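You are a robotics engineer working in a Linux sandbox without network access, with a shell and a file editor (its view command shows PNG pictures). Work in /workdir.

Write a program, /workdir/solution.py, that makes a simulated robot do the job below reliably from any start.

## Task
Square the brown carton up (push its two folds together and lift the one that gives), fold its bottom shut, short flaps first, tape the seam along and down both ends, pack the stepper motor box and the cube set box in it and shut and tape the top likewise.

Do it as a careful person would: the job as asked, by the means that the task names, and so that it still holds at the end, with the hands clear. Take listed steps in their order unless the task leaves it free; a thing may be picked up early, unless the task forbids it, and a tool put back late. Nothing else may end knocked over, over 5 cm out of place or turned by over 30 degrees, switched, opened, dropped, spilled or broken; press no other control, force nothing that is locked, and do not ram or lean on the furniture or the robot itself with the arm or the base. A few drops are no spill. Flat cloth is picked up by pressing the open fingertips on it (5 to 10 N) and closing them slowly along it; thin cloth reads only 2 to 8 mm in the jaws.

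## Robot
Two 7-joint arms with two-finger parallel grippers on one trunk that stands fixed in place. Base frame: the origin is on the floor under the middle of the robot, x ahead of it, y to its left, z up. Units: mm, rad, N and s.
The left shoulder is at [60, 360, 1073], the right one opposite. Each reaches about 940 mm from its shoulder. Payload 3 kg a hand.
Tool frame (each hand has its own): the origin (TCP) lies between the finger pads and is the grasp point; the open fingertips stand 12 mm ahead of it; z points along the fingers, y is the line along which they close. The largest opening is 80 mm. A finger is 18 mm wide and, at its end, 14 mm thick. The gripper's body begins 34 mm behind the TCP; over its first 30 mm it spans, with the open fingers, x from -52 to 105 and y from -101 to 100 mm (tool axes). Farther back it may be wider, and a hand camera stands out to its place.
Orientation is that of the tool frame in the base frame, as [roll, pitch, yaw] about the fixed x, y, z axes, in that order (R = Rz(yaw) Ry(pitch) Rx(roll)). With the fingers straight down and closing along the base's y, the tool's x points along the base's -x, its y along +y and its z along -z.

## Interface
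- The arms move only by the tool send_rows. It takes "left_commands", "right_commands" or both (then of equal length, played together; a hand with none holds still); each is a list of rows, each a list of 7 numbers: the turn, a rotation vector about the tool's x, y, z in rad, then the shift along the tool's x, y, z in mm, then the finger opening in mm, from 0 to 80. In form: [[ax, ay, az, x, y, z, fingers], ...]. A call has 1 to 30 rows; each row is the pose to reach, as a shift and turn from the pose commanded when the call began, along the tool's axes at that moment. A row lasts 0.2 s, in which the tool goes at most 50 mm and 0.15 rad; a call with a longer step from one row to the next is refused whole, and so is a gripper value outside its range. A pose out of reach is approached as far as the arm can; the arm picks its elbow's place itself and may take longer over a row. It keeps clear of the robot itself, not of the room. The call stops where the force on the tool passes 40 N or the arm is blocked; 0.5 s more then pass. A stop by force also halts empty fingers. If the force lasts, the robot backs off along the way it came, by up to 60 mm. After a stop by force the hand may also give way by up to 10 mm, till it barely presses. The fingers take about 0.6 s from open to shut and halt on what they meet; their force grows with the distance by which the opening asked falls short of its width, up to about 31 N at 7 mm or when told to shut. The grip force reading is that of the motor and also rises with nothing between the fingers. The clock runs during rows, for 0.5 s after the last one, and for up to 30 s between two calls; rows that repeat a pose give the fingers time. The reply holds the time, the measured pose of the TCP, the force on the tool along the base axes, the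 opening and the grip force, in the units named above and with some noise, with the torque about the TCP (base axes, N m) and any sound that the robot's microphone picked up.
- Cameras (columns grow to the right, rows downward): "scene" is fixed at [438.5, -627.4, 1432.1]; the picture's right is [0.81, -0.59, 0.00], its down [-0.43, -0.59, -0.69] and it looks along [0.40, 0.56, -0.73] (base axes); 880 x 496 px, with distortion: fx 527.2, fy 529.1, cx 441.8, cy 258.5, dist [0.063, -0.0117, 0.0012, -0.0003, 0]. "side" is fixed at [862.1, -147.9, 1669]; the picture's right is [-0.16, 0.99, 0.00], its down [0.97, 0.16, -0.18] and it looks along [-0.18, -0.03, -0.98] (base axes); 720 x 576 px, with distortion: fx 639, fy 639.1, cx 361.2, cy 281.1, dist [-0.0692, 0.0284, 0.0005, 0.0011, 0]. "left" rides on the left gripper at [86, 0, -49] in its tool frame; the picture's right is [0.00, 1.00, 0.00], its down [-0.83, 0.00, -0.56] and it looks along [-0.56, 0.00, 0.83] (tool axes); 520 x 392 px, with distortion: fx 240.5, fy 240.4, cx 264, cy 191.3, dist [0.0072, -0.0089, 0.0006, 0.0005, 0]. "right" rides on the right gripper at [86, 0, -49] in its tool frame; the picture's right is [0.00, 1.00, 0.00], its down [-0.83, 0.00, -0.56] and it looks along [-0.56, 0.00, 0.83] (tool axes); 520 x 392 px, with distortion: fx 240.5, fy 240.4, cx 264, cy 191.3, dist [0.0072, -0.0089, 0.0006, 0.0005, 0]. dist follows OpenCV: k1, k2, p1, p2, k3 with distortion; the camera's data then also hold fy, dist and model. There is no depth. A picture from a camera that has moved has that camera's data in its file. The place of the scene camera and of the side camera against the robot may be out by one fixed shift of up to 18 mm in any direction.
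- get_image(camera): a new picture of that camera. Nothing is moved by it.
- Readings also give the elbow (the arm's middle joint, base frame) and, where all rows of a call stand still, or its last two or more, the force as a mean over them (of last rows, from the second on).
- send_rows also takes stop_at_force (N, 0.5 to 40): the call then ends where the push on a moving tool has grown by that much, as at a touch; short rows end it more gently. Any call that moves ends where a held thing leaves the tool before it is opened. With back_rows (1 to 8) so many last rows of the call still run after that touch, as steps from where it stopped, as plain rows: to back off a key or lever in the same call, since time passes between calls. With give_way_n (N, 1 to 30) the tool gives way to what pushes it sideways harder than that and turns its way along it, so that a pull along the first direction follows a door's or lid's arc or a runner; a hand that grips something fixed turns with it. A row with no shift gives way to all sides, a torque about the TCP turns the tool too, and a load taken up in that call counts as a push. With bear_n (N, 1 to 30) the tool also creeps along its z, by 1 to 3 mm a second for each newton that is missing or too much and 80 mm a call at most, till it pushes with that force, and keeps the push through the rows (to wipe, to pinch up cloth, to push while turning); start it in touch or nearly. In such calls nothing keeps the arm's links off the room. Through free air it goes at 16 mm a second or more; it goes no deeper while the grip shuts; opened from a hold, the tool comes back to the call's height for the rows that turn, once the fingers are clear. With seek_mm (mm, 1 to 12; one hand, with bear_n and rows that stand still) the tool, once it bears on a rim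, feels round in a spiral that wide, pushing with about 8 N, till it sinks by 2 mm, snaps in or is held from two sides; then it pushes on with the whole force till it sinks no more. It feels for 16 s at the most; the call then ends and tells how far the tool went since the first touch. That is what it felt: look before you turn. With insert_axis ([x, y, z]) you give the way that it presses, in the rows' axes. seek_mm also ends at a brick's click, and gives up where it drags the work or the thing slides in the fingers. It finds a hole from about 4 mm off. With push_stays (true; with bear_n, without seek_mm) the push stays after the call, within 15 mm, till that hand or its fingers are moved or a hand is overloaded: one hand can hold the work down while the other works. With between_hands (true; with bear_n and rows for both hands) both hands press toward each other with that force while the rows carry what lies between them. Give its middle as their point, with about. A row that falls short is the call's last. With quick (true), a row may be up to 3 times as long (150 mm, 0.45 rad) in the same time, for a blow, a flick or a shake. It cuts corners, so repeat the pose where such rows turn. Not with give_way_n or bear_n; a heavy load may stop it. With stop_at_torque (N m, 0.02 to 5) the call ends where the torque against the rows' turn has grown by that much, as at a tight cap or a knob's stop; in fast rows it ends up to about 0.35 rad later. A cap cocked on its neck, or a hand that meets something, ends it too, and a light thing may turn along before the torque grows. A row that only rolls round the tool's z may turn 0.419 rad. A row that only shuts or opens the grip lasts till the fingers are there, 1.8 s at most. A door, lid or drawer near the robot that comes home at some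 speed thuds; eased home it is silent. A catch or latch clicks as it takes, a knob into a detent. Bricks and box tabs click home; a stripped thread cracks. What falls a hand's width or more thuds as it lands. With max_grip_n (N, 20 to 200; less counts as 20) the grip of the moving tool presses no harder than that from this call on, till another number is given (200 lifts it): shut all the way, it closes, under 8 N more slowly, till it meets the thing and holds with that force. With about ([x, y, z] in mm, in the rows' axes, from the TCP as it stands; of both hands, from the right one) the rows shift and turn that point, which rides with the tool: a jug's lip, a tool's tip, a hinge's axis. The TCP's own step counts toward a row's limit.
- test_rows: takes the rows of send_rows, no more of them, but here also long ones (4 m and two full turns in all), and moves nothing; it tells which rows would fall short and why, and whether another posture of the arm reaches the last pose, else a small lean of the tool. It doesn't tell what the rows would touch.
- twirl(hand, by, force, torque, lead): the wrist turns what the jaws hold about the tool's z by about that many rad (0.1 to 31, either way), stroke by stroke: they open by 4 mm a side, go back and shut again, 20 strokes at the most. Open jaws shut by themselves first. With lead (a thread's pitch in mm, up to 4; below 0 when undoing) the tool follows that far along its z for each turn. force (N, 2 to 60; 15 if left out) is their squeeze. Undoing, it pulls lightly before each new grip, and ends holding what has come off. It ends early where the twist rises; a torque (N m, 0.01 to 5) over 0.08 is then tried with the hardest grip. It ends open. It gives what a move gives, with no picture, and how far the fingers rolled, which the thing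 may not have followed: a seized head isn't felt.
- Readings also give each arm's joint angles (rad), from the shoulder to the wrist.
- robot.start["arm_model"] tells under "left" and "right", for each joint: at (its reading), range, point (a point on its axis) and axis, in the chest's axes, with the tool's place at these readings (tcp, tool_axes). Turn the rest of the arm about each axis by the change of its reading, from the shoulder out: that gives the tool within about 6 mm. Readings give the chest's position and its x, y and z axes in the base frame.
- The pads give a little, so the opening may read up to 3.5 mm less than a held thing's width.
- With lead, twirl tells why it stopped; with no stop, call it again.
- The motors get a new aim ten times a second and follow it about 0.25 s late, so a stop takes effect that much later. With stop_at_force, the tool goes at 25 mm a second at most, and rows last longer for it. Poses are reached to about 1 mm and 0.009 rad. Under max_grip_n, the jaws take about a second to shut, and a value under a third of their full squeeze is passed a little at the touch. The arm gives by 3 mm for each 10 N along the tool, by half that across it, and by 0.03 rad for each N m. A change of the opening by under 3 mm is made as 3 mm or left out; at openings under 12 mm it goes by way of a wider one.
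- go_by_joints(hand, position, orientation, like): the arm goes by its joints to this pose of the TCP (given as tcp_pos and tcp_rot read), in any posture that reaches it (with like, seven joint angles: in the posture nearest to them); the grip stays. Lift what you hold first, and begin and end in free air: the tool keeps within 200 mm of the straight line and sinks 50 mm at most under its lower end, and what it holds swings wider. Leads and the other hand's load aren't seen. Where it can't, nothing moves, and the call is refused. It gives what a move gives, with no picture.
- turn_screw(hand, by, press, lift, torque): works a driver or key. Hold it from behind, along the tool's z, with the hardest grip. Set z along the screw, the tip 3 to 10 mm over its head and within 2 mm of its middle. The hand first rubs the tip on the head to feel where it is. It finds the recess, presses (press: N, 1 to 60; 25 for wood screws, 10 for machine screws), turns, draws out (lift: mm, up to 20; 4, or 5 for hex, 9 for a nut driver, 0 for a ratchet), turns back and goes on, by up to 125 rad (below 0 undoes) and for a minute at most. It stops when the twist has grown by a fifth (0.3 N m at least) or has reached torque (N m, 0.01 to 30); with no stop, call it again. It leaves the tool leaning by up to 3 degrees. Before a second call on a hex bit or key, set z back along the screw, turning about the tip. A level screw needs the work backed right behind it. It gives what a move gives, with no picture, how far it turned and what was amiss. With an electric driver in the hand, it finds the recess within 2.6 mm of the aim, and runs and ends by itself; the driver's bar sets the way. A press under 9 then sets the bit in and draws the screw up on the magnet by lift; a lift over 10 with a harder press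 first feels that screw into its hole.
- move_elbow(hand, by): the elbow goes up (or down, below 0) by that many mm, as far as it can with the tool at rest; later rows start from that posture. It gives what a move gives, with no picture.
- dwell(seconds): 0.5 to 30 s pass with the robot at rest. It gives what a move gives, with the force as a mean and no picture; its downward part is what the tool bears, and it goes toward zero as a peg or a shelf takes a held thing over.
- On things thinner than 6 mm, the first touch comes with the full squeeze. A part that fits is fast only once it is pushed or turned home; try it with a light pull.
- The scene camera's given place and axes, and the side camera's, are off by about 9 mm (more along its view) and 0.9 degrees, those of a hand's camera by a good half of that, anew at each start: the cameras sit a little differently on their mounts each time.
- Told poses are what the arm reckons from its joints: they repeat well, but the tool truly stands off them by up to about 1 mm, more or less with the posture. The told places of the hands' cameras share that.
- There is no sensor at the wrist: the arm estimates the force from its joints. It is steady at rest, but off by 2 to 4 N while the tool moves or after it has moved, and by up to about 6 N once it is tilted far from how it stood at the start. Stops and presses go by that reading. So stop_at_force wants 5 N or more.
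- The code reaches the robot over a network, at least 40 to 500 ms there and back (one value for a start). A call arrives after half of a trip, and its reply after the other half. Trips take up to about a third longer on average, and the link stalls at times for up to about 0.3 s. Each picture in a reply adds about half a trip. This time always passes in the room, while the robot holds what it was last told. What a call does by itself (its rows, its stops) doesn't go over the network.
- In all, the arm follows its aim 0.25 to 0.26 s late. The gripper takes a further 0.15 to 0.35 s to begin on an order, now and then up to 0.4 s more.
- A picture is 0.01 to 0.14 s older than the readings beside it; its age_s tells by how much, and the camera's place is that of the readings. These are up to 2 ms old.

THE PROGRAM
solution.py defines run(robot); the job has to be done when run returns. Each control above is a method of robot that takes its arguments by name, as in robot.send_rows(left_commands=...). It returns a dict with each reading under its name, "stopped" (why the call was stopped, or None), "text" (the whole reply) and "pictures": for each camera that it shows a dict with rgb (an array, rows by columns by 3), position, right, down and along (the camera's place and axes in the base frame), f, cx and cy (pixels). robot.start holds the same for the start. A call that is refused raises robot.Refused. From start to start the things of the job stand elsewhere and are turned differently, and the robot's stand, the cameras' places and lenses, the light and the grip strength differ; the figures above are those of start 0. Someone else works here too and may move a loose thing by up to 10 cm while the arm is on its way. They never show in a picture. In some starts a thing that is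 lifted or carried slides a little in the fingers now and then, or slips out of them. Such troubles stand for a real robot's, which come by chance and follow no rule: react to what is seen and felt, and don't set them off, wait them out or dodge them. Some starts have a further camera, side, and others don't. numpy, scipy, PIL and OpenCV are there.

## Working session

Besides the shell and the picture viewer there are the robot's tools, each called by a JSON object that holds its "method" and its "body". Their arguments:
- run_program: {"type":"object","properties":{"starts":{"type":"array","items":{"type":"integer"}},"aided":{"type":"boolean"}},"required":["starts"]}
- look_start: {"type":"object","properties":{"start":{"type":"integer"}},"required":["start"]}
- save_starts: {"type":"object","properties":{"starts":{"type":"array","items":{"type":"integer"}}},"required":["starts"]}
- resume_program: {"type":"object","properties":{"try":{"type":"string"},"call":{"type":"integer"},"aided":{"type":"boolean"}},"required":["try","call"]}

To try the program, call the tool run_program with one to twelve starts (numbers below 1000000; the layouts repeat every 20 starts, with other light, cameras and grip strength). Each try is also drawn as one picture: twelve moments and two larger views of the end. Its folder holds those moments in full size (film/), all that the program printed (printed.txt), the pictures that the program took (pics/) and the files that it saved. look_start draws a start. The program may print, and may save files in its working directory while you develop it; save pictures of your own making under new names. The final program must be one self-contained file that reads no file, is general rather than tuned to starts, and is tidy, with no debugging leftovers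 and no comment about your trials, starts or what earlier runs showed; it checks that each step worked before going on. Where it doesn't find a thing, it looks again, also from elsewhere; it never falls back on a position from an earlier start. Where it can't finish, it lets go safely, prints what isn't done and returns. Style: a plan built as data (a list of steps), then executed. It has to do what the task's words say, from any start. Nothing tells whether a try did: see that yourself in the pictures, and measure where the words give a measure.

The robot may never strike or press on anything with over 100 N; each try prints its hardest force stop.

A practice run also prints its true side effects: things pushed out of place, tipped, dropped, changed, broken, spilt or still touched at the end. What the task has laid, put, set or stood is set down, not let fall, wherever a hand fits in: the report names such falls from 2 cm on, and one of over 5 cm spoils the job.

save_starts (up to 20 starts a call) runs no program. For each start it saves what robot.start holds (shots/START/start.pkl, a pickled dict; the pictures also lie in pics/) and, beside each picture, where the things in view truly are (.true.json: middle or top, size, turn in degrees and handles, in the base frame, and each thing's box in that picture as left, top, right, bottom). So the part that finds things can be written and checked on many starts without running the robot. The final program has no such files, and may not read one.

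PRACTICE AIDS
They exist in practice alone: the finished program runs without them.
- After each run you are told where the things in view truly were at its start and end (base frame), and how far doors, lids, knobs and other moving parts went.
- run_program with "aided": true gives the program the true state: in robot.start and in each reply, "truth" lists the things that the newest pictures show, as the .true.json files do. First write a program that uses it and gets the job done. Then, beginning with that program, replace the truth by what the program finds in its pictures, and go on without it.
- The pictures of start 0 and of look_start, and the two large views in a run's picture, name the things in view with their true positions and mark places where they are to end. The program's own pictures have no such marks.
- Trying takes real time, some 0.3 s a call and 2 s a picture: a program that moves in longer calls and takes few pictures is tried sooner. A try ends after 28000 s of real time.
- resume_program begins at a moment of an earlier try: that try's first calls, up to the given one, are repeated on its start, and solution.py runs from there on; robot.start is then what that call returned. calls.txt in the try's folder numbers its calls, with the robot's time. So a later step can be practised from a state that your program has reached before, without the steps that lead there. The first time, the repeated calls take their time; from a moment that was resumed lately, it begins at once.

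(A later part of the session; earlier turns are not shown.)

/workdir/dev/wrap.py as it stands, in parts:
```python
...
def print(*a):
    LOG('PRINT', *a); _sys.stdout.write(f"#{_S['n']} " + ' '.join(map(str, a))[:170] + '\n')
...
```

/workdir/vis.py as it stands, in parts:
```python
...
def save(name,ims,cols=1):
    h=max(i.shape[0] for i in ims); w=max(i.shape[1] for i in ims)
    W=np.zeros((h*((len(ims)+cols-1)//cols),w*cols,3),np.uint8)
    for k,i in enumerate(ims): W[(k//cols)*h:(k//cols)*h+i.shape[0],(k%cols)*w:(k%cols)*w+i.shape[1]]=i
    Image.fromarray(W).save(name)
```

View /workdir/runs/052_start57/film.png

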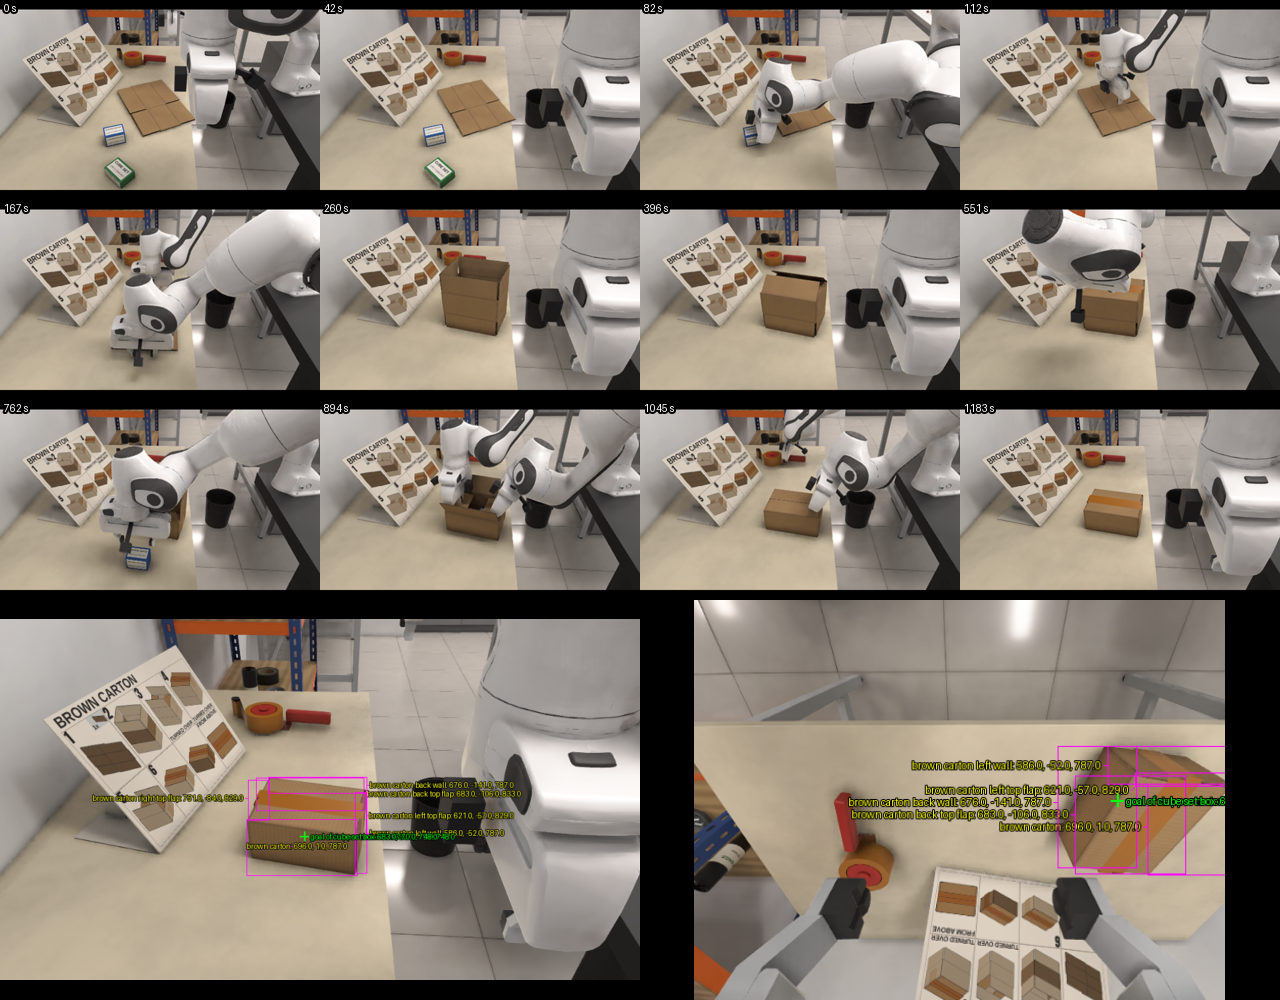

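View /workdir/runs/052_start62/film.png

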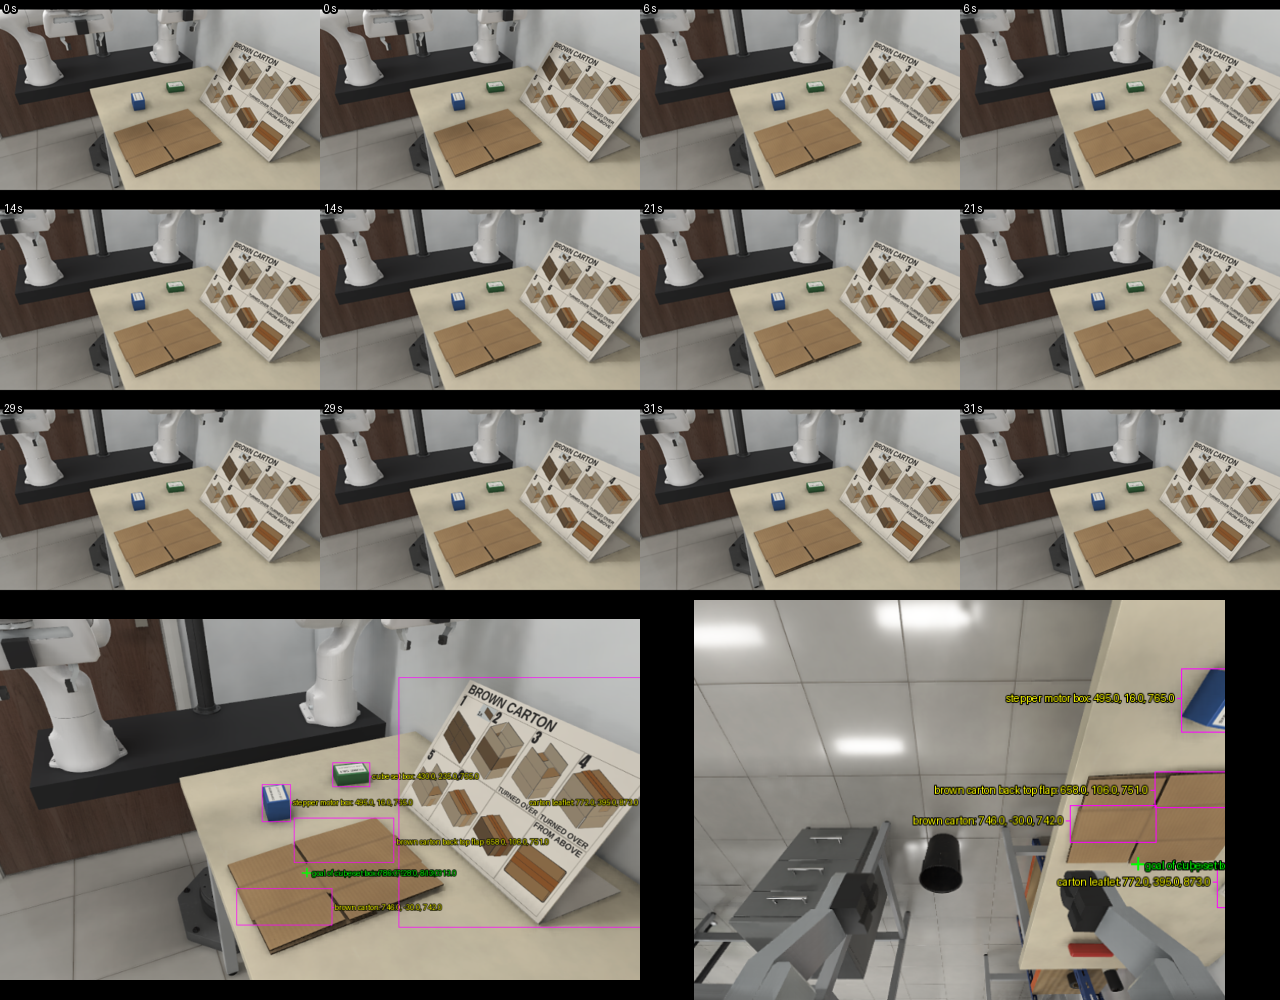

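```bash
cd /workdir && cp solution.py solution_052.py && ls runs/052_start57 runs/052_start57/film && ls runs/052_start57/pics | wc -l
```

```text
runs/052_start57:
calls.txt
film
film.png
pics
printed.txt
solution.py

runs/052_start57/film:
00_0s.png
01_42s.png
02_82s.png
03_112s.png
04_167s.png
05_260s.png
06_396s.png
07_551s.png
08_762s.png
09_894s.png
10_1045s.png
11_1183s.png
240
```

```bash
cd /workdir && ls runs/052_start57/pics | grep png | tr '\n' ' '; echo; grep -n "def check_tape" -A32 solution.py; grep -n "^PLAN" -B45 -A75 solution.py | sed -n 1,130p
```

```text
000_left.png 000_right.png 000_scene.png 000_side.png 003_left.png 004_right.png 008_left.png 009_right.png 012_left.png 013_right.png 017_left.png 018_right.png 021_left.png 022_right.png 026_left.png 027_right.png 035_left.png 038_left.png 044_left.png 058_left.png 064_left.png 076_left.png 084_left.png 085_right.png 089_right.png 096_left.png 097_right.png 102_right.png 109_left.png 110_right.png 116_left.png 117_right.png 139_left.png 140_right.png 147_right.png 157_left.png 158_right.png 164_left.png 165_right.png 171_left.png 172_right.png 178_left.png 179_right.png 188_left.png 189_right.png 195_left.png 196_right.png 206_left.png 207_right.png 213_right.png 221_left.png 222_right.png 234_left.png 235_right.png 237_left.png 241_right.png 246_right.png 249_right.png 251_right.png 266_right.png 277_right.png 293_right.png 297_right.png 308_right.png 316_left.png 317_right.png 323_left.png 324_right.png 336_left.png 337_right.png 339_left.png 340_right.png 352_left.png 353_right.png 358_left.png 359_right.png 365_left.png 366_right.png 372_left.png 375_left.png 380_left.png 392_left.png 393_right.png 396_left.png 399_left.png 407_left.png 417_left.png 420_left.png 425_left.png 438_left.png 444_left.png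 447_left.png 452_left.png 464_left.png 469_left.png 470_right.png 478_left.png 479_right.png 484_left.png 487_right.png 495_left.png 504_left.png 505_right.png 512_right.png 518_left.png 519_right.png 530_left.png 531_right.png 533_left.png 537_right.png 541_right.png 545_right.png 547_right.png 557_right.png 569_right.png 581_right.png 584_right.png 596_right.png 602_left.png 603_right.png 
1722:def check_tape(job):
1723-    job.check_carton('the tape does not cover the seam and both ends', flaps=(90, 90, 90, 90),
1724-                     good=lambda carton: min(carton.flaps[::2]) > 76 and min(tape_shown(carton, job.views)) > 0.85)
1725-
1726-
1727-# ---------------------------------------------------------------- the plan
1728-
1729-@dataclass(frozen=True)
1730-class Step:
1731-    name: str
1732-    act: callable
1733-    args: tuple = ()
1734-    tries: int = 4
1735-    back: int = 0       # how many of the steps before it are repeated if it goes wrong
1736-
1737-
1738-PLAN = [
1739-    Step('find the things', survey),
1740-    Step('move the boxes out of the way', stow_boxes, tries=6),
1741-    Step('slide the flat carton into reach', slide_flat_carton),
1742-    Step('square the carton', square, back=1),
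1743-    Step('stand it bottom up', stand),
1744-    Step('spread the long bottom flaps', spread_long_flaps),
1745-    Step('fold the short bottom flaps', fold_short_flaps, (True,)),
1746-    Step('fold the long bottom flaps', fold_long_flaps, (False,)),
1747-    Step('ready the gun for the bottom', ready_gun, tries=6),
1748-    Step('tape the bottom', tape, tries=6, back=1),
1749-    Step('leave the gun in its place', return_gun, tries=6),
1750-    Step('check the bottom tape', check_tape, back=3),
1751-    Step('turn the carton over', turn_over),
1752-    Step('spread the long top flaps', spread_long_flaps),
1753-    Step('pack the stepper motor box', pack, (STEPPER, -1), tries=6),
1754-    Step('pack the cube set box', pack, (CUBE, 1), tries=6),
1693-    arms.move(left=mouth @ beside_seam(0, -8), step=3, settle=2)
1694-    roller.go((-100, top, 10), (-104, top, 10), (-END - 8, TOP + 4, 10), step=5)
1695-    roller.go((-END - 12, TOP, 88), step=20, spin=6)
1696-    near = roller.press((1, 0), 3.4, *[(-END, z, 88) for z in (-6, -28, -TAIL)]) - END
1697-    arms.sounds.clear()
1698-    for lean in (55, 35, 25):
1699-        roller.go((near - 2, -TAIL, lean), step=12)
1700-        if 'snap' in arms.sounds:
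1701-            break
1702-    roller.go((-END - 30, -TAIL, lean), step=10)
1703-    arms.move(left=mouth @ beside_seam(0, 12), step=8)
1704-    arms.move(left=mouth @ beside_seam(0, 110, 200), step=25,
1705-              right=[roller_at(job, -END - 30, -TAIL, 25, -135), beside_carton(job, -TAIL)])
1706-    return 'snap' in arms.sounds
1707-
1708-
1709-def tape(job):
1710-    """Hold the long flaps shut, tape the seam and both ends, and put the gun down."""
1711-    centre_carton(job, 3.5, 2.5)        # less askew, or the right wrist runs out of play at the near end
1712-    arms, mouth = job.arms, job.carton.mouth()
1713-    job.come_to_carton({'left': 46}, left=mouth @ on_seam(-75, 75))
1714-    arms.move(left=mouth @ on_seam(-75, 10), step=8)
1715-    arms.move(left=mouth @ on_seam(-75, -3), step=4, settle=2)
1716-    take_gun(job)
1717-    if not run_tape(job):
1718-        raise Trouble('the tape has not been cut')
1719-    attempt('putting the gun down', put_gun_back, job)
1720-
1721-
1722-def check_tape(job):
1723-    job.check_carton('the tape does not cover the seam and both ends', flaps=(90, 90, 90, 90),
1724-                     good=lambda carton: min(carton.flaps[::2]) > 76 and min(tape_shown(carton, job.views)) > 0.85)
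1725-
1726-
1727-# ---------------------------------------------------------------- the plan
1728-
1729-@dataclass(frozen=True)
1730-class Step:
1731-    name: str
1732-    act: callable
1733-    args: tuple = ()
1734-    tries: int = 4
1735-    back: int = 0       # how many of the steps before it are repeated if it goes wrong
1736-
1737-
1738:PLAN = [
1739-    Step('find the things', survey),
1740-    Step('move the boxes out of the way', stow_boxes, tries=6),
1741-    Step('slide the flat carton into reach', slide_flat_carton),
1742-    Step('square the carton', square, back=1),
1743-    Step('stand it bottom up', stand),
1744-    Step('spread the long bottom flaps', spread_long_flaps),
1745-    Step('fold the short bottom flaps', fold_short_flaps, (True,)),
1746-    Step('fold the long bottom flaps', fold_long_flaps, (False,)),
1747-    Step('ready the gun for the bottom', ready_gun, tries=6),
1748-    Step('tape the bottom', tape, tries=6, back=1),
1749-    Step('leave the gun in its place', return_gun, tries=6),
1750-    Step('check the bottom tape', check_tape, back=3),
1751-    Step('turn the carton over', turn_over),
1752-    Step('spread the long top flaps', spread_long_flaps),
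1753-    Step('pack the stepper motor box', pack, (STEPPER, -1), tries=6),
1754-    Step('pack the cube set box', pack, (CUBE, 1), tries=6),
1755-    Step('fold the short top flaps', fold_short_flaps, (False,)),
1756-    Step('fold the long top flaps', fold_long_flaps, (True,)),
1757-    Step('ready the gun for the top', ready_gun, tries=6),
1758-    Step('tape the top', tape, tries=6, back=1),
1759-    Step('leave the gun in its place again', return_gun, tries=6),
1760-    Step('check the top tape', check_tape, back=3),
1761-]
1762-
1763-
1764-def let_go(job, hands):
1765-    if min(map(job.arms.opening, hands)) < 78:
1766-        job.arms.jaws(**{hand: min(job.arms.opening(hand) + 20, 80) for hand in hands})
1767-    job.rest(*hands)
1768-
1769-
1770-def withdraw(job):
1771-    """Put the gun back if it is in hand, let go, and take the hands up and away: together, or else one by one."""
1772-    arms = job.arms
1773-    for _ in range(3):
1774-        if job.gun_hold is not None and arms.opening('right') > 15:
1775-            attempt('taking the gun away', take_gun_away, job)
1776-    if job.gun_hold is not None:
1777-        job.gun, job.gun_hold = arms.at('right') @ np.linalg.inv(job.gun_hold), None
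1778-    for hands in (HANDS, ['right'], ['left'], ['right']):
1779-        if attempt('letting go', let_go, job, hands) and all(np.allclose(arms.aim[h], REST[h]) for h in HANDS):
1780-            break
1781-    for hand in HANDS:
1782-        if arms.aim[hand][2, 3] > job.headroom() - 60:
1783-            arms.ease(hand, REST[hand])
1784-
1785-
1786-def carry_out(job, step, again):
1787-    """Do a step; if it is done again, the carton may have shifted."""
1788-    if again and job.carton:
1789-        job.see_carton()
1790-    step.act(job, *step.args)
1791-
1792-
1793-def run(robot):
1794-    job, index, failures, done = Job(robot), 0, Counter(), True
1795-    while index < len(PLAN):
1796-        step = PLAN[index]
1797-        done = attempt(step.name, carry_out, job, step, not done)
1798-        withdraw(job)
1799-        failures[step] += not done
1800-        if failures[step] == step.tries:
1801-            print('Not done: ' + '; '.join(left.name for left in PLAN[index:]) + '.')
1802-            return
1803-        index += 1 if done else -step.back
1804-    print('The carton is packed, shut and taped.')
```

```bash
cd /workdir && ls runs/052_start57/pics | grep png | sort -t_ -k1,1n | tail -40 | tr '\n' ' '; echo; tail -25 runs/052_start57/calls.txt | cut -c1-150; sed -n 620,1010p solution.py
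```

```text
380_left.png 392_left.png 393_right.png 396_left.png 399_left.png 407_left.png 417_left.png 420_left.png 425_left.png 438_left.png 444_left.png 447_left.png 452_left.png 464_left.png 469_left.png 470_right.png 478_left.png 479_right.png 484_left.png 487_right.png 495_left.png 504_left.png 505_right.png 512_right.png 518_left.png 519_right.png 530_left.png 531_right.png 533_left.png 537_right.png 541_right.png 545_right.png 547_right.png 557_right.png 569_right.png 581_right.png 584_right.png 596_right.png 602_left.png 603_right.png 
528 1134.3 s get_image
529 1141.2 s send_rows
530 1143.7 s send_rows
531 1143.9 s get_image
532 1147.2 s send_rows
533 1149.3 s send_rows
534 1150.7 s send_rows
535 1152.8 s send_rows
536 1153.8 s send_rows
537 1158.7 s send_rows
538 1160.9 s go_by_joints
539 1162.8 s go_by_joints
540 1163.0 s test_rows
541 1165.7 s send_rows
542 1166.0 s get_image
543 1169.2 s send_rows
544 1170.1 s go_by_joints
545 1171.1 s go_by_joints
546 1171.3 s test_rows
547 1175.5 s send_rows
548 1175.8 s get_image
549 1176.1 s get_image
550 1181.3 s send_rows
551 1182.2 s go_by_joints
552 1183.2 s go_by_joints
        return [refit_gun(pose([x, y, 0], turn(Z, yaw)) @ rest, views)
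                for x, y, yaw in Map.places(image, parts, range(0, 360 if lies_flat(rest) else 180, 6), 2)]

    def merit(fit):
        """Its nose also has to account for the tape's orange, and it has to touch the bench."""
        gun, worth = fit
        inside = sum((share * view.mask([carry(gun, GUN_NOSE)])).sum() for share, view in zip(orange, views))
        return worth + 0.25 * lies_flat(gun) + inside / (np.sum(orange) + 50) - abs(gun_bottom(gun) - bench) / 200

    orange = [view.layer('orange') * view.usable for view in views]
    found = [fit for upright in (True, False) for fit in fits(lying_gun(0, 0, 0, bench, upright))]
    gun, worth = max(found, key=lambda fit: fit[1])
    if worth < 0.72 and len(views) > 2:
        ways_round = [pose(HANDLE_MIDDLE, np.diag(signs)) @ pose(-HANDLE_MIDDLE)
                      for signs in CORNERS if signs.prod() > 0]
        for height, slope, roll in itertools.product((25, 70, 115, 160), (-30, 30), (0, 90)):
            rest = pose(Z * (bench + height), turn(Y, slope) @ turn(X, roll)) @ pose(-HANDLE_MIDDLE)
            found += [(handle @ way, worth) for handle, worth in fits(rest) for way in ways_round]
        gun, worth = max(found, key=merit)
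    return gun if worth > least_worth else None


def held_handle(view):
    """The gun's handle in the tool frame. It runs right under the camera: its width in each row tells its distance.

    Its end is out of the picture unless it has slid along; if little of it shows, the jaws have it by that end."""
    red = cv2.morphologyEx((view.layer('red') > 0.4).astype(np.uint8), cv2.MORPH_OPEN, np.ones((15, 15), np.uint8))
    labels, rows = cv2.connectedComponents(red)[1], np.arange(12, 270, 3)
    widths = (labels[rows] == 1 + np.bincount(labels[rows].ravel(), minlength=2)[1:].argmax()).sum(1)
    sharp = (widths > 50) & ((widths < 190) | (rows > 250))
    rays = block([view.lens[0, 2]], rows, [1])[sharp] @ np.linalg.inv(view.lens).T
    back = carry(np.linalg.inv(view.tool) @ view.told @ view.camera.mount,
                 rays * view.lens[0, 0] * HANDLE_WIDTH / widths[sharp, None])
    slide = 0 if widths[0] > 50 and sharp.any() else back[:, 0].max(initial=11) - 103
    slope, z = -0.18, 0
    if slide > -55:
        slope, z = np.polyfit(np.r_[back[:, 0], 0], np.r_[back[:, 2] + HANDLE_HALF_HEIGHT, 0], 1)
    return pose([slide, 0, z + slope * slide], turn(Y, -np.degrees(np.arctan(slope))))


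# ---------------------------------------------------------------- moving

HANDS = ('left', 'right')
SIDE = {'left': 1, 'right': -1}
SHOULDER = {hand: np.array([60.0, 360.0 * SIDE[hand], 1073.0]) for hand in HANDS}
WRIST_MIDDLE = {'left': -65, 'right': 40}       # the middle of the yaws that each wrist can take
DOWN = leaning(-X)
REST = {hand: pose([500, 360 * SIDE[hand], 1080], DOWN) for hand in HANDS}
EASY_JOINTS = [0.0, -0.3, 0.0, 2.4, 0.0, 1.1, 0.0]


def coordinates(hand, T):
    """A pose as position, tilt from straight down and yaw; a line in these never overwinds the wrist."""
    axis = np.cross(-Z, T[:3, 2])
    tilt = axis * np.arctan2(np.linalg.norm(axis), -T[2, 2]) / (np.linalg.norm(axis) + 1e-9)
    yaw = yaw_of(Rotation.from_rotvec(-tilt).apply(-T[:3, 0]))
    return np.r_[T[:3, 3], np.degrees(tilt), WRIST_MIDDLE[hand] + wrap(yaw - WRIST_MIDDLE[hand])]


def line(hand, start, end, count):
    """So many poses from just after start to end."""
    return [pose(c[:3], Rotation.from_rotvec(np.radians(c[3:6])).as_matrix() @ turn(Z, c[6]) @ DOWN)
            for c in np.linspace(coordinates(hand, start), coordinates(hand, end), count + 1)[1:]]


def within_arm(hand, T):
    """A first, rough test of reach."""
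    return np.linalg.norm(T[:3, 3] - 210 * T[:3, 2] - SHOULDER[hand]) < 790


class Arms:
    """Both arms. A way is a pose or a list of poses; the hands pass those of their ways together."""

    def __init__(self, robot):
        self.robot, self.reply, self.sounds = robot, robot.start, []
        self.aim = {hand: self.at(hand) for hand in HANDS}
        self.grip = {hand: min(max(self.opening(hand), 0), 80) for hand in HANDS}

    def at(self, hand):
        return pose(self.reply[hand + '_tcp_pos'],
                    Rotation.from_euler('xyz', self.reply[hand + '_tcp_rot']).as_matrix())

    def force(self, hand):
        return np.array(self.reply[hand + '_contact_force'])

    def opening(self, hand):
        return self.reply[hand + '_opening']

    def paths(self, ways, step, spin):
        """The ways cut into steps of at most so many mm and degrees."""
        ways = {hand: way if isinstance(way, list) else [way] for hand, way in ways.items()}
        paths = {hand: [self.aim[hand]] for hand in ways}
        for k in range(max(map(len, ways.values()))):
            legs = {hand: (paths[hand][-1], way[min(k, len(way) - 1)]) for hand, way in ways.items()}
            spans = [coordinates(hand, end) - coordinates(hand, start) for hand, (start, end) in legs.items()]
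            count = max(max(np.linalg.norm(d[:3]) / step, (np.linalg.norm(d[3:6]) + abs(d[6])) / spin) for d in spans)
            for hand, leg in legs.items():
                paths[hand] += line(hand, *leg, int(np.ceil(count - 1e-3)))
        return {hand: path[1:] for hand, path in paths.items()}

    def commands(self, paths):
        rows = {}
        for hand, path in paths.items():
            steps = [np.linalg.inv(self.aim[hand]) @ T for T in path]
            rows[hand + '_commands'] = [np.r_[Rotation.from_matrix(T[:3, :3]).as_rotvec(), T[:3, 3],
                                              self.grip[hand]].tolist() for T in steps]
        return rows

    def reaches(self, **ways):
        paths = {hand: path or [self.aim[hand]] for hand, path in self.paths(ways, 250, 45).items()}
        try:
            return self.robot.test_rows(**self.commands(paths))['text'].startswith('every row is in reach')
        except self.robot.Refused:
            return False

    def move(self, step=40, spin=8, settle=0, grips=None, touch=None, **ways):
        """Follow the ways. With touch (N), stop at such a push and tell whether there was one."""
        self.grip.update(grips or {})
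        paths = self.paths(ways, step, spin)
        for hand, path in paths.items():
            path += (path or [self.aim[hand]])[-1:] * settle
        for first in range(0, max(map(len, paths.values())), 30):
            part = {hand: path[first:first + 30] for hand, path in paths.items()}
            self.hear(self.robot.send_rows(**self.commands(part), **({'stop_at_force': touch} if touch else {})))
            stopped = self.reply['stopped'] or ('out of reach' in self.reply['text'] and 'a pose is out of reach')
            if stopped:
                self.aim.update({hand: self.at(hand) for hand in paths})
                if touch and 'as was asked' in stopped:
                    return True
                raise Trouble(stopped.split(';')[0])
            self.aim.update({hand: path[-1] for hand, path in part.items()})
        return False

    def hear(self, reply):
        self.reply = reply
        self.sounds += [word for text in reply['text'].split('\n') if text.startswith('heard')
                        for word in text.replace(',', ' ').split()[1:]]

    def jaws(self, **grips):
        self.move(settle=5, grips=grips, **{hand: self.aim[hand] for hand in grips})

    def wait(self, seconds):
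        self.hear(self.robot.dwell(seconds=seconds))

    def ease(self, hand, T):
        """Take an easy posture at this pose, which also makes the aim exact again."""
        try:
            self.hear(self.robot.go_by_joints(
                hand=hand, position=T[:3, 3].tolist(), like=EASY_JOINTS,
                orientation=Rotation.from_matrix(T[:3, :3]).as_euler('xyz').tolist()))
        except self.robot.Refused:
            return
        self.aim[hand] = self.at(hand) if self.reply['stopped'] else T


# ---------------------------------------------------------------- the job's state, and looking for things

WIDE_LOOKS = [
    {'left': looking([470, 230, 1190], [740, 130, 740]), 'right': looking([470, -330, 1190], [740, -400, 740])},
    {'left': looking([600, 330, 1230], [700, -50, 740]), 'right': looking([600, -330, 1230], [720, -120, 740])},
    {'left': looking([560, 150, 1230], [720, 300, 740]), 'right': looking([560, -450, 1230], [780, -600, 740])},
]
ROUND_LOOKS = [((145, 55, 420), (-135, 55, 420)), ((125, 70, 400), (-115, 38, 400)), ((120, 55, 280), (-85, 52, 340)),
               ((85, 52, 340), (-110, 74, 400)), ((105, 38, 400), (-125, 56, 280))]
CLOSE_LOOKS = [(0, 58, 300), (50, 50, 340), (-50, 55, 340), (0, 48, 380)]
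CARTON_LOOKS = [((130, 50, 340), (-60, 50, 340)), ((145, 38, 380), (-66, 36, 330)), ((110, 55, 420), (-120, 55, 420))]


class Job:
    """The robot, and what is known of the bench and the things on it."""

    def __init__(self, robot):
        self.arms = Arms(robot)
        self.cameras = {hand: Camera() for hand in HANDS}
        self.bench, self.near_edge, self.left_end = 750.0, None, None
        self.carton, self.gun, self.boxes, self.views = None, None, {}, []
        self.carton_maybe = []          # other ways in which it may lie, should it fall
        self.gun_home = None            # where the gun lay before it was touched
        self.gun_hold = None            # the tool's pose in the gun's frame, while taping
        self.handle_taken = None        # how its handle looked in the jaws at first

    def station(self):
        """(x, y, yaw) at which both hands can work on the standing carton."""
        return max(685, self.near_edge + 90), -70, -14

    def on_bench(self, x, y):
        return (np.abs(x - self.near_edge - 270) < 280) & (np.abs(self.left_end - 440 - y) < 450)

    def bench_block(self):
        return block((self.near_edge, 1400), (-900, 900), (0, self.bench))

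    def headroom(self):
        tops = [highest(carton.parts()) + 20 for carton in [self.carton] + self.carton_maybe if carton]
        return max(tops + [self.bench + (110 if self.gun is None or lies_flat(self.gun) else 240)])

    def high(self, T, hang=0):
        """This pose, raised till the hand, and what hangs that far under it, clears everything."""
        low = min(lowest(placed(T, hand_shape(80))), T[2, 3] - hang)
        return moved(T, Z * max(self.headroom() - low, 0))

    def over(self, hand, goal, hang=0):
        """A way straight up, over everything and straight down."""
        start = self.arms.aim[hand]
        return [self.high(T, hang) for T in [start] + line(hand, start, goal, 4)] + [goal]

    def reaches(self, **goals):
        return self.arms.reaches(**{hand: self.over(hand, goal) for hand, goal in goals.items()})

    def travel(self, grips=None, **goals):
        self.arms.move(**{hand: self.high(self.arms.aim[hand]) for hand in goals})
        self.arms.move(grips=grips, settle=1, **{hand: self.over(hand, goal) for hand, goal in goals.items()})

    def rest(self, *hands):
        self.travel(grips=dict.fromkeys(hands, 80), **{hand: REST[hand] for hand in hands})

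    def view(self, hand):
        picture = self.arms.robot.get_image(camera=hand)['pictures'][hand]
        return View(picture, self.cameras[hand], self.arms.at(hand), self.arms.opening(hand))

    def look(self, poses):
        """Pictures from these poses, or from one of them where the arms can't take both."""
        for hands in dict.fromkeys([tuple(poses), *zip(poses)]):
            goals = {hand: poses[hand] if hand in hands else REST[hand] for hand in HANDS}
            if self.reaches(**goals):
                self.travel(grips=dict.fromkeys(hands, 80), **goals)
                self.views = [self.view(hand) for hand in hands]
                return self.views
        return []

    def seek(self, name, find, looks, known=None):
        """Look from one place after another till the thing is found; with known views, each look adds to them."""
        for poses in looks:
            views = self.look(poses)
            if known is not None:
                known += views
            found = find(known or views) if views else None
            if found is not None:
                self.views = known or views
                return found
        raise Trouble(f'the {name} is not to be seen')

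    def come_to_carton(self, grips, **goals):
        """Go near the carton and see that it is still there."""
        self.travel(grips=grips, **goals)
        if carton_shift(self.carton, [self.view(hand) for hand in goals]) > 14:
            raise Trouble('the carton is not where it was')

    def close_looks(self, hand, x, y):
        target = np.array([x, y, self.bench + 25])
        poses = [orbit(target, yaw_of(SHOULDER[hand] - target) + off, *rest) for off, *rest in CLOSE_LOOKS]
        around = self.carton.parts() + placed(self.gun, GUN_BODY)
        return [{hand: T} for T in poses if within_arm(hand, T) and clearance(placed(T, hand_shape(80)), around) > 15]

    def see_carton(self, skip=0, **expected):
        """Measure the carton, which is expected to have changed so."""
        def find(views):
            found = filter(None, (find_carton(views, guess) for guess in [old] + self.carton_maybe))
            return max(found, key=lambda carton: overlap(carton.parts(), views, 'card'), default=None)

        old = self.carton = replace(self.carton, **expected)
        target = np.array([old.x, old.y, (self.bench + highest(old.parts())) / 2])
        looks = [{hand: orbit(target, *angles) for hand, angles in zip(HANDS, pair)} for pair in CARTON_LOOKS[skip:]]
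        self.carton, self.carton_maybe = self.seek('carton', find, looks + WIDE_LOOKS), []
        return self.carton

    def check_carton(self, complaint, good, **expected):
        """Measure the carton after a step; if it seems not good, look again from elsewhere before complaining."""
        if not any(good(self.see_carton(skip, **expected)) for skip in (0, 1)):
            raise Trouble(complaint)

    def see_box(self, name):
        old = self.boxes[name]
        looks = self.close_looks('left' if old.y > -30 else 'right', old.x, old.y) + WIDE_LOOKS
        self.boxes[name] = self.seek(name, lambda views: find_box(name, views, self.bench, self.on_bench), looks)
        return self.boxes[name]

    def see_gun(self):
        """Find the gun, from the side where the carton does not hide it; if it has moved, look again.

        One that was lost in the air may stand up anywhere, so the first looks for it are from high up."""
        def find(views):
            return find_gun(views, self.bench, 0.72 if len(views) < 3 else 0.5)

        wide = [{'right': poses['right']} for poses in WIDE_LOOKS]
        for _ in range(3):
            x, y, _ = carry(self.gun, -40 * X)
            close = self.close_looks('right', x, y)
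            in_air = gun_bottom(self.gun) > self.bench + 15
            self.gun = self.seek('tape gun', find, wide + close if in_air else close + wide, [])
            if flat_distance(carry(self.gun, -40 * X), (x, y)) < 70:
                break
        return self.gun


def survey(job):
    """Find the flat carton and the gun, set the cameras right on the carton, then find the bench and the boxes."""
    def flat_carton(views):
        for camera in job.cameras.values():
            camera.bench_tint = bench_tint([v for v in views if v.camera is camera] or views, job.bench)
        return find_flat_carton(views, job.bench)

    def in_views(name, find):
        found = find(views)
        return job.seek(name, find, WIDE_LOOKS) if found is None else found

    views = []
    rough = job.seek('flat carton', flat_carton, WIDE_LOOKS, views)
    job.gun = in_views('tape gun', lambda some: find_gun(some, job.bench, 0.5))
    if flat_distance(job.gun[:3, 3], SHOULDER['right']) > 950:
        raise Trouble('the tape gun lies out of reach')
    middle = np.array([rough.x, rough.y, job.bench])
    left_middle = np.array([690, max(rough.y, -60), job.bench])
    for left, right in ROUND_LOOKS:
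        views += job.look({'left': looking(carry(orbit(left_middle, *left), CAMERA_PLACE), (left_middle + middle) / 2),
                           'right': orbit(np.minimum(middle, [730, np.inf, np.inf]), *right)})
    job.carton = calibrate(list(job.cameras.values()), views, rough)
    if job.carton is None:
        raise Trouble('the pictures of the flat carton do not agree')
    job.bench = job.carton.bench
    job.near_edge, job.left_end = bench_edges(views, job.bench)
    for name in BOX_SIZE:
        job.boxes[name] = in_views(name, lambda some: find_box(name, some, job.bench, job.on_bench))


# ---------------------------------------------------------------- the two boxes

def obstacles(job, name):
    """The bench, the things on it but this box, and all that may stand at its back."""
    back = max(job.near_edge + 310, job.boxes[name].x + 65)
    others = [box for other, box in job.boxes.items() if other != name]
    return ([job.bench_block(), block((back, 1400), (-900, 180), (0, 1300))]
            + job.carton.parts() + placed(job.gun, GUN_BODY) + [part for box in others for part in box.parts()])


def free(job, name, grip, box):
    """Whether the open hand at this grip, and the box at this place, keep clear of everything."""
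    around = obstacles(job, name)
    return (clearance(placed(grip, hand_shape(80)), around + box.parts()) > 4
            and clearance(box.parts(), around[1:]) > 0)


def shifting_grips(box):
    """Grips in the box's frame, upright ones first; the leaning ones reach farther."""
    for lean, quarter in itertools.product((0, 20, -30, -45, -55), range(4)):
        side, (along, across) = heading(90 * quarter), box.size[:2][::-1 if quarter % 2 else 1]
        if across < 72:
            place = side * np.clip(lean / 30, -1, 1) * (along / 2 - 16) + Z * max(box.size[2] - 14, 21)
            yield pose(place, leaning(side, lean))


def come_to_box(job, hand, name, hover, opening):
    """Go over the box and see that it is still there."""
    box = job.boxes[name]
    job.travel(grips={hand: 80}, **{hand: hover})
    seen, worth = refit_box(name, box, [job.view(hand)])
    if worth < 0.55 or flat_distance((seen.x, seen.y), (box.x, box.y)) > 12 or abs(seen.yaw - box.yaw) > 10:
        raise Trouble(f'the {name} is not where it was')
    job.boxes[name], job.arms.grip[hand] = seen, opening
    return seen


def take_box(job, hand, name, grip):
    """Take the box by a grip that is given in its frame."""
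    arms, box = job.arms, job.boxes[name]
    seen = come_to_box(job, hand, name, moved(box.frame() @ grip, 70 * Z), 80)
    arms.move(**{hand: moved(seen.frame() @ grip, 55 * Z)})
    if arms.move(step=5, touch=12, **{hand: seen.frame() @ grip}):
        raise Trouble(f'the fingers met something over the {name}')
    arms.jaws(**{hand: 0})
    if abs(arms.opening(hand) + 1 - np.abs(grip[:3, 1]) @ box.size) > 6:
        raise Trouble(f'the grip on the {name} is bad')


def carry_box(job, hand, name, way, **how):
    """Move the held box; if it is lost, note where to look for it."""
    width = job.arms.opening(hand)
    try:
        job.arms.move(settle=1, **how, **{hand: way})
        if job.arms.opening(hand) < width - 8:
            raise Trouble(f'the {name} has left the fingers')
    finally:
        x, y, _ = job.arms.at(hand)[:3, 3]
        job.boxes[name] = replace(job.boxes[name], x=x, y=y)


def stowed(job, name):
    box = job.boxes[name]
    return (job.left_end - 75 < box.y < job.left_end - 25 and box.x < 815 and abs(wrap(box.yaw, 180)) < 20)


def places_for(job, hand, name):
```

```bash
cd /workdir && python - <<'E'
from PIL import Image, ImageDraw
import glob
S=[53,54,55,56,57,58,59,60,61,63,64]
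W,H=440,280
m=Image.new('RGB',(W*4,H*3))
for i,s in enumerate(S):
    f=sorted(glob.glob(f'runs/052_start{s}/film/11_*'))[0]
    im=Image.open(f).convert('RGB'); print(s,im.size,end='; ')
    im=im.resize((W,int(W*im.size[1]/im.size[0])),Image.LANCZOS)
    ImageDraw.Draw(im).text((3,3),str(s),fill=(255,0,0))
    m.paste(im,(i%4*W,i//4*H))
m.save('tmp/m.png')
m=Image.new('RGB',(W*4,H*3))
for i,s in enumerate(S):
    im=Image.open(f'runs/052_start{s}/film.png').convert('RGB').crop((640,600,1280,1000)).resize((W,275),Image.LANCZOS)
    ImageDraw.Draw(im).text((3,3),str(s),fill=(255,0,0))
    m.paste(im,(i%4*W,i//4*H))
m.save('tmp/m2.png')
E
```

```text
53 (640, 400); 54 (640, 400); 55 (640, 400); 56 (640, 400); 57 (640, 400); 58 (640, 400); 59 (640, 400); 60 (640, 400); 61 (640, 400); 63 (640, 400); 64 (640, 400); 
```

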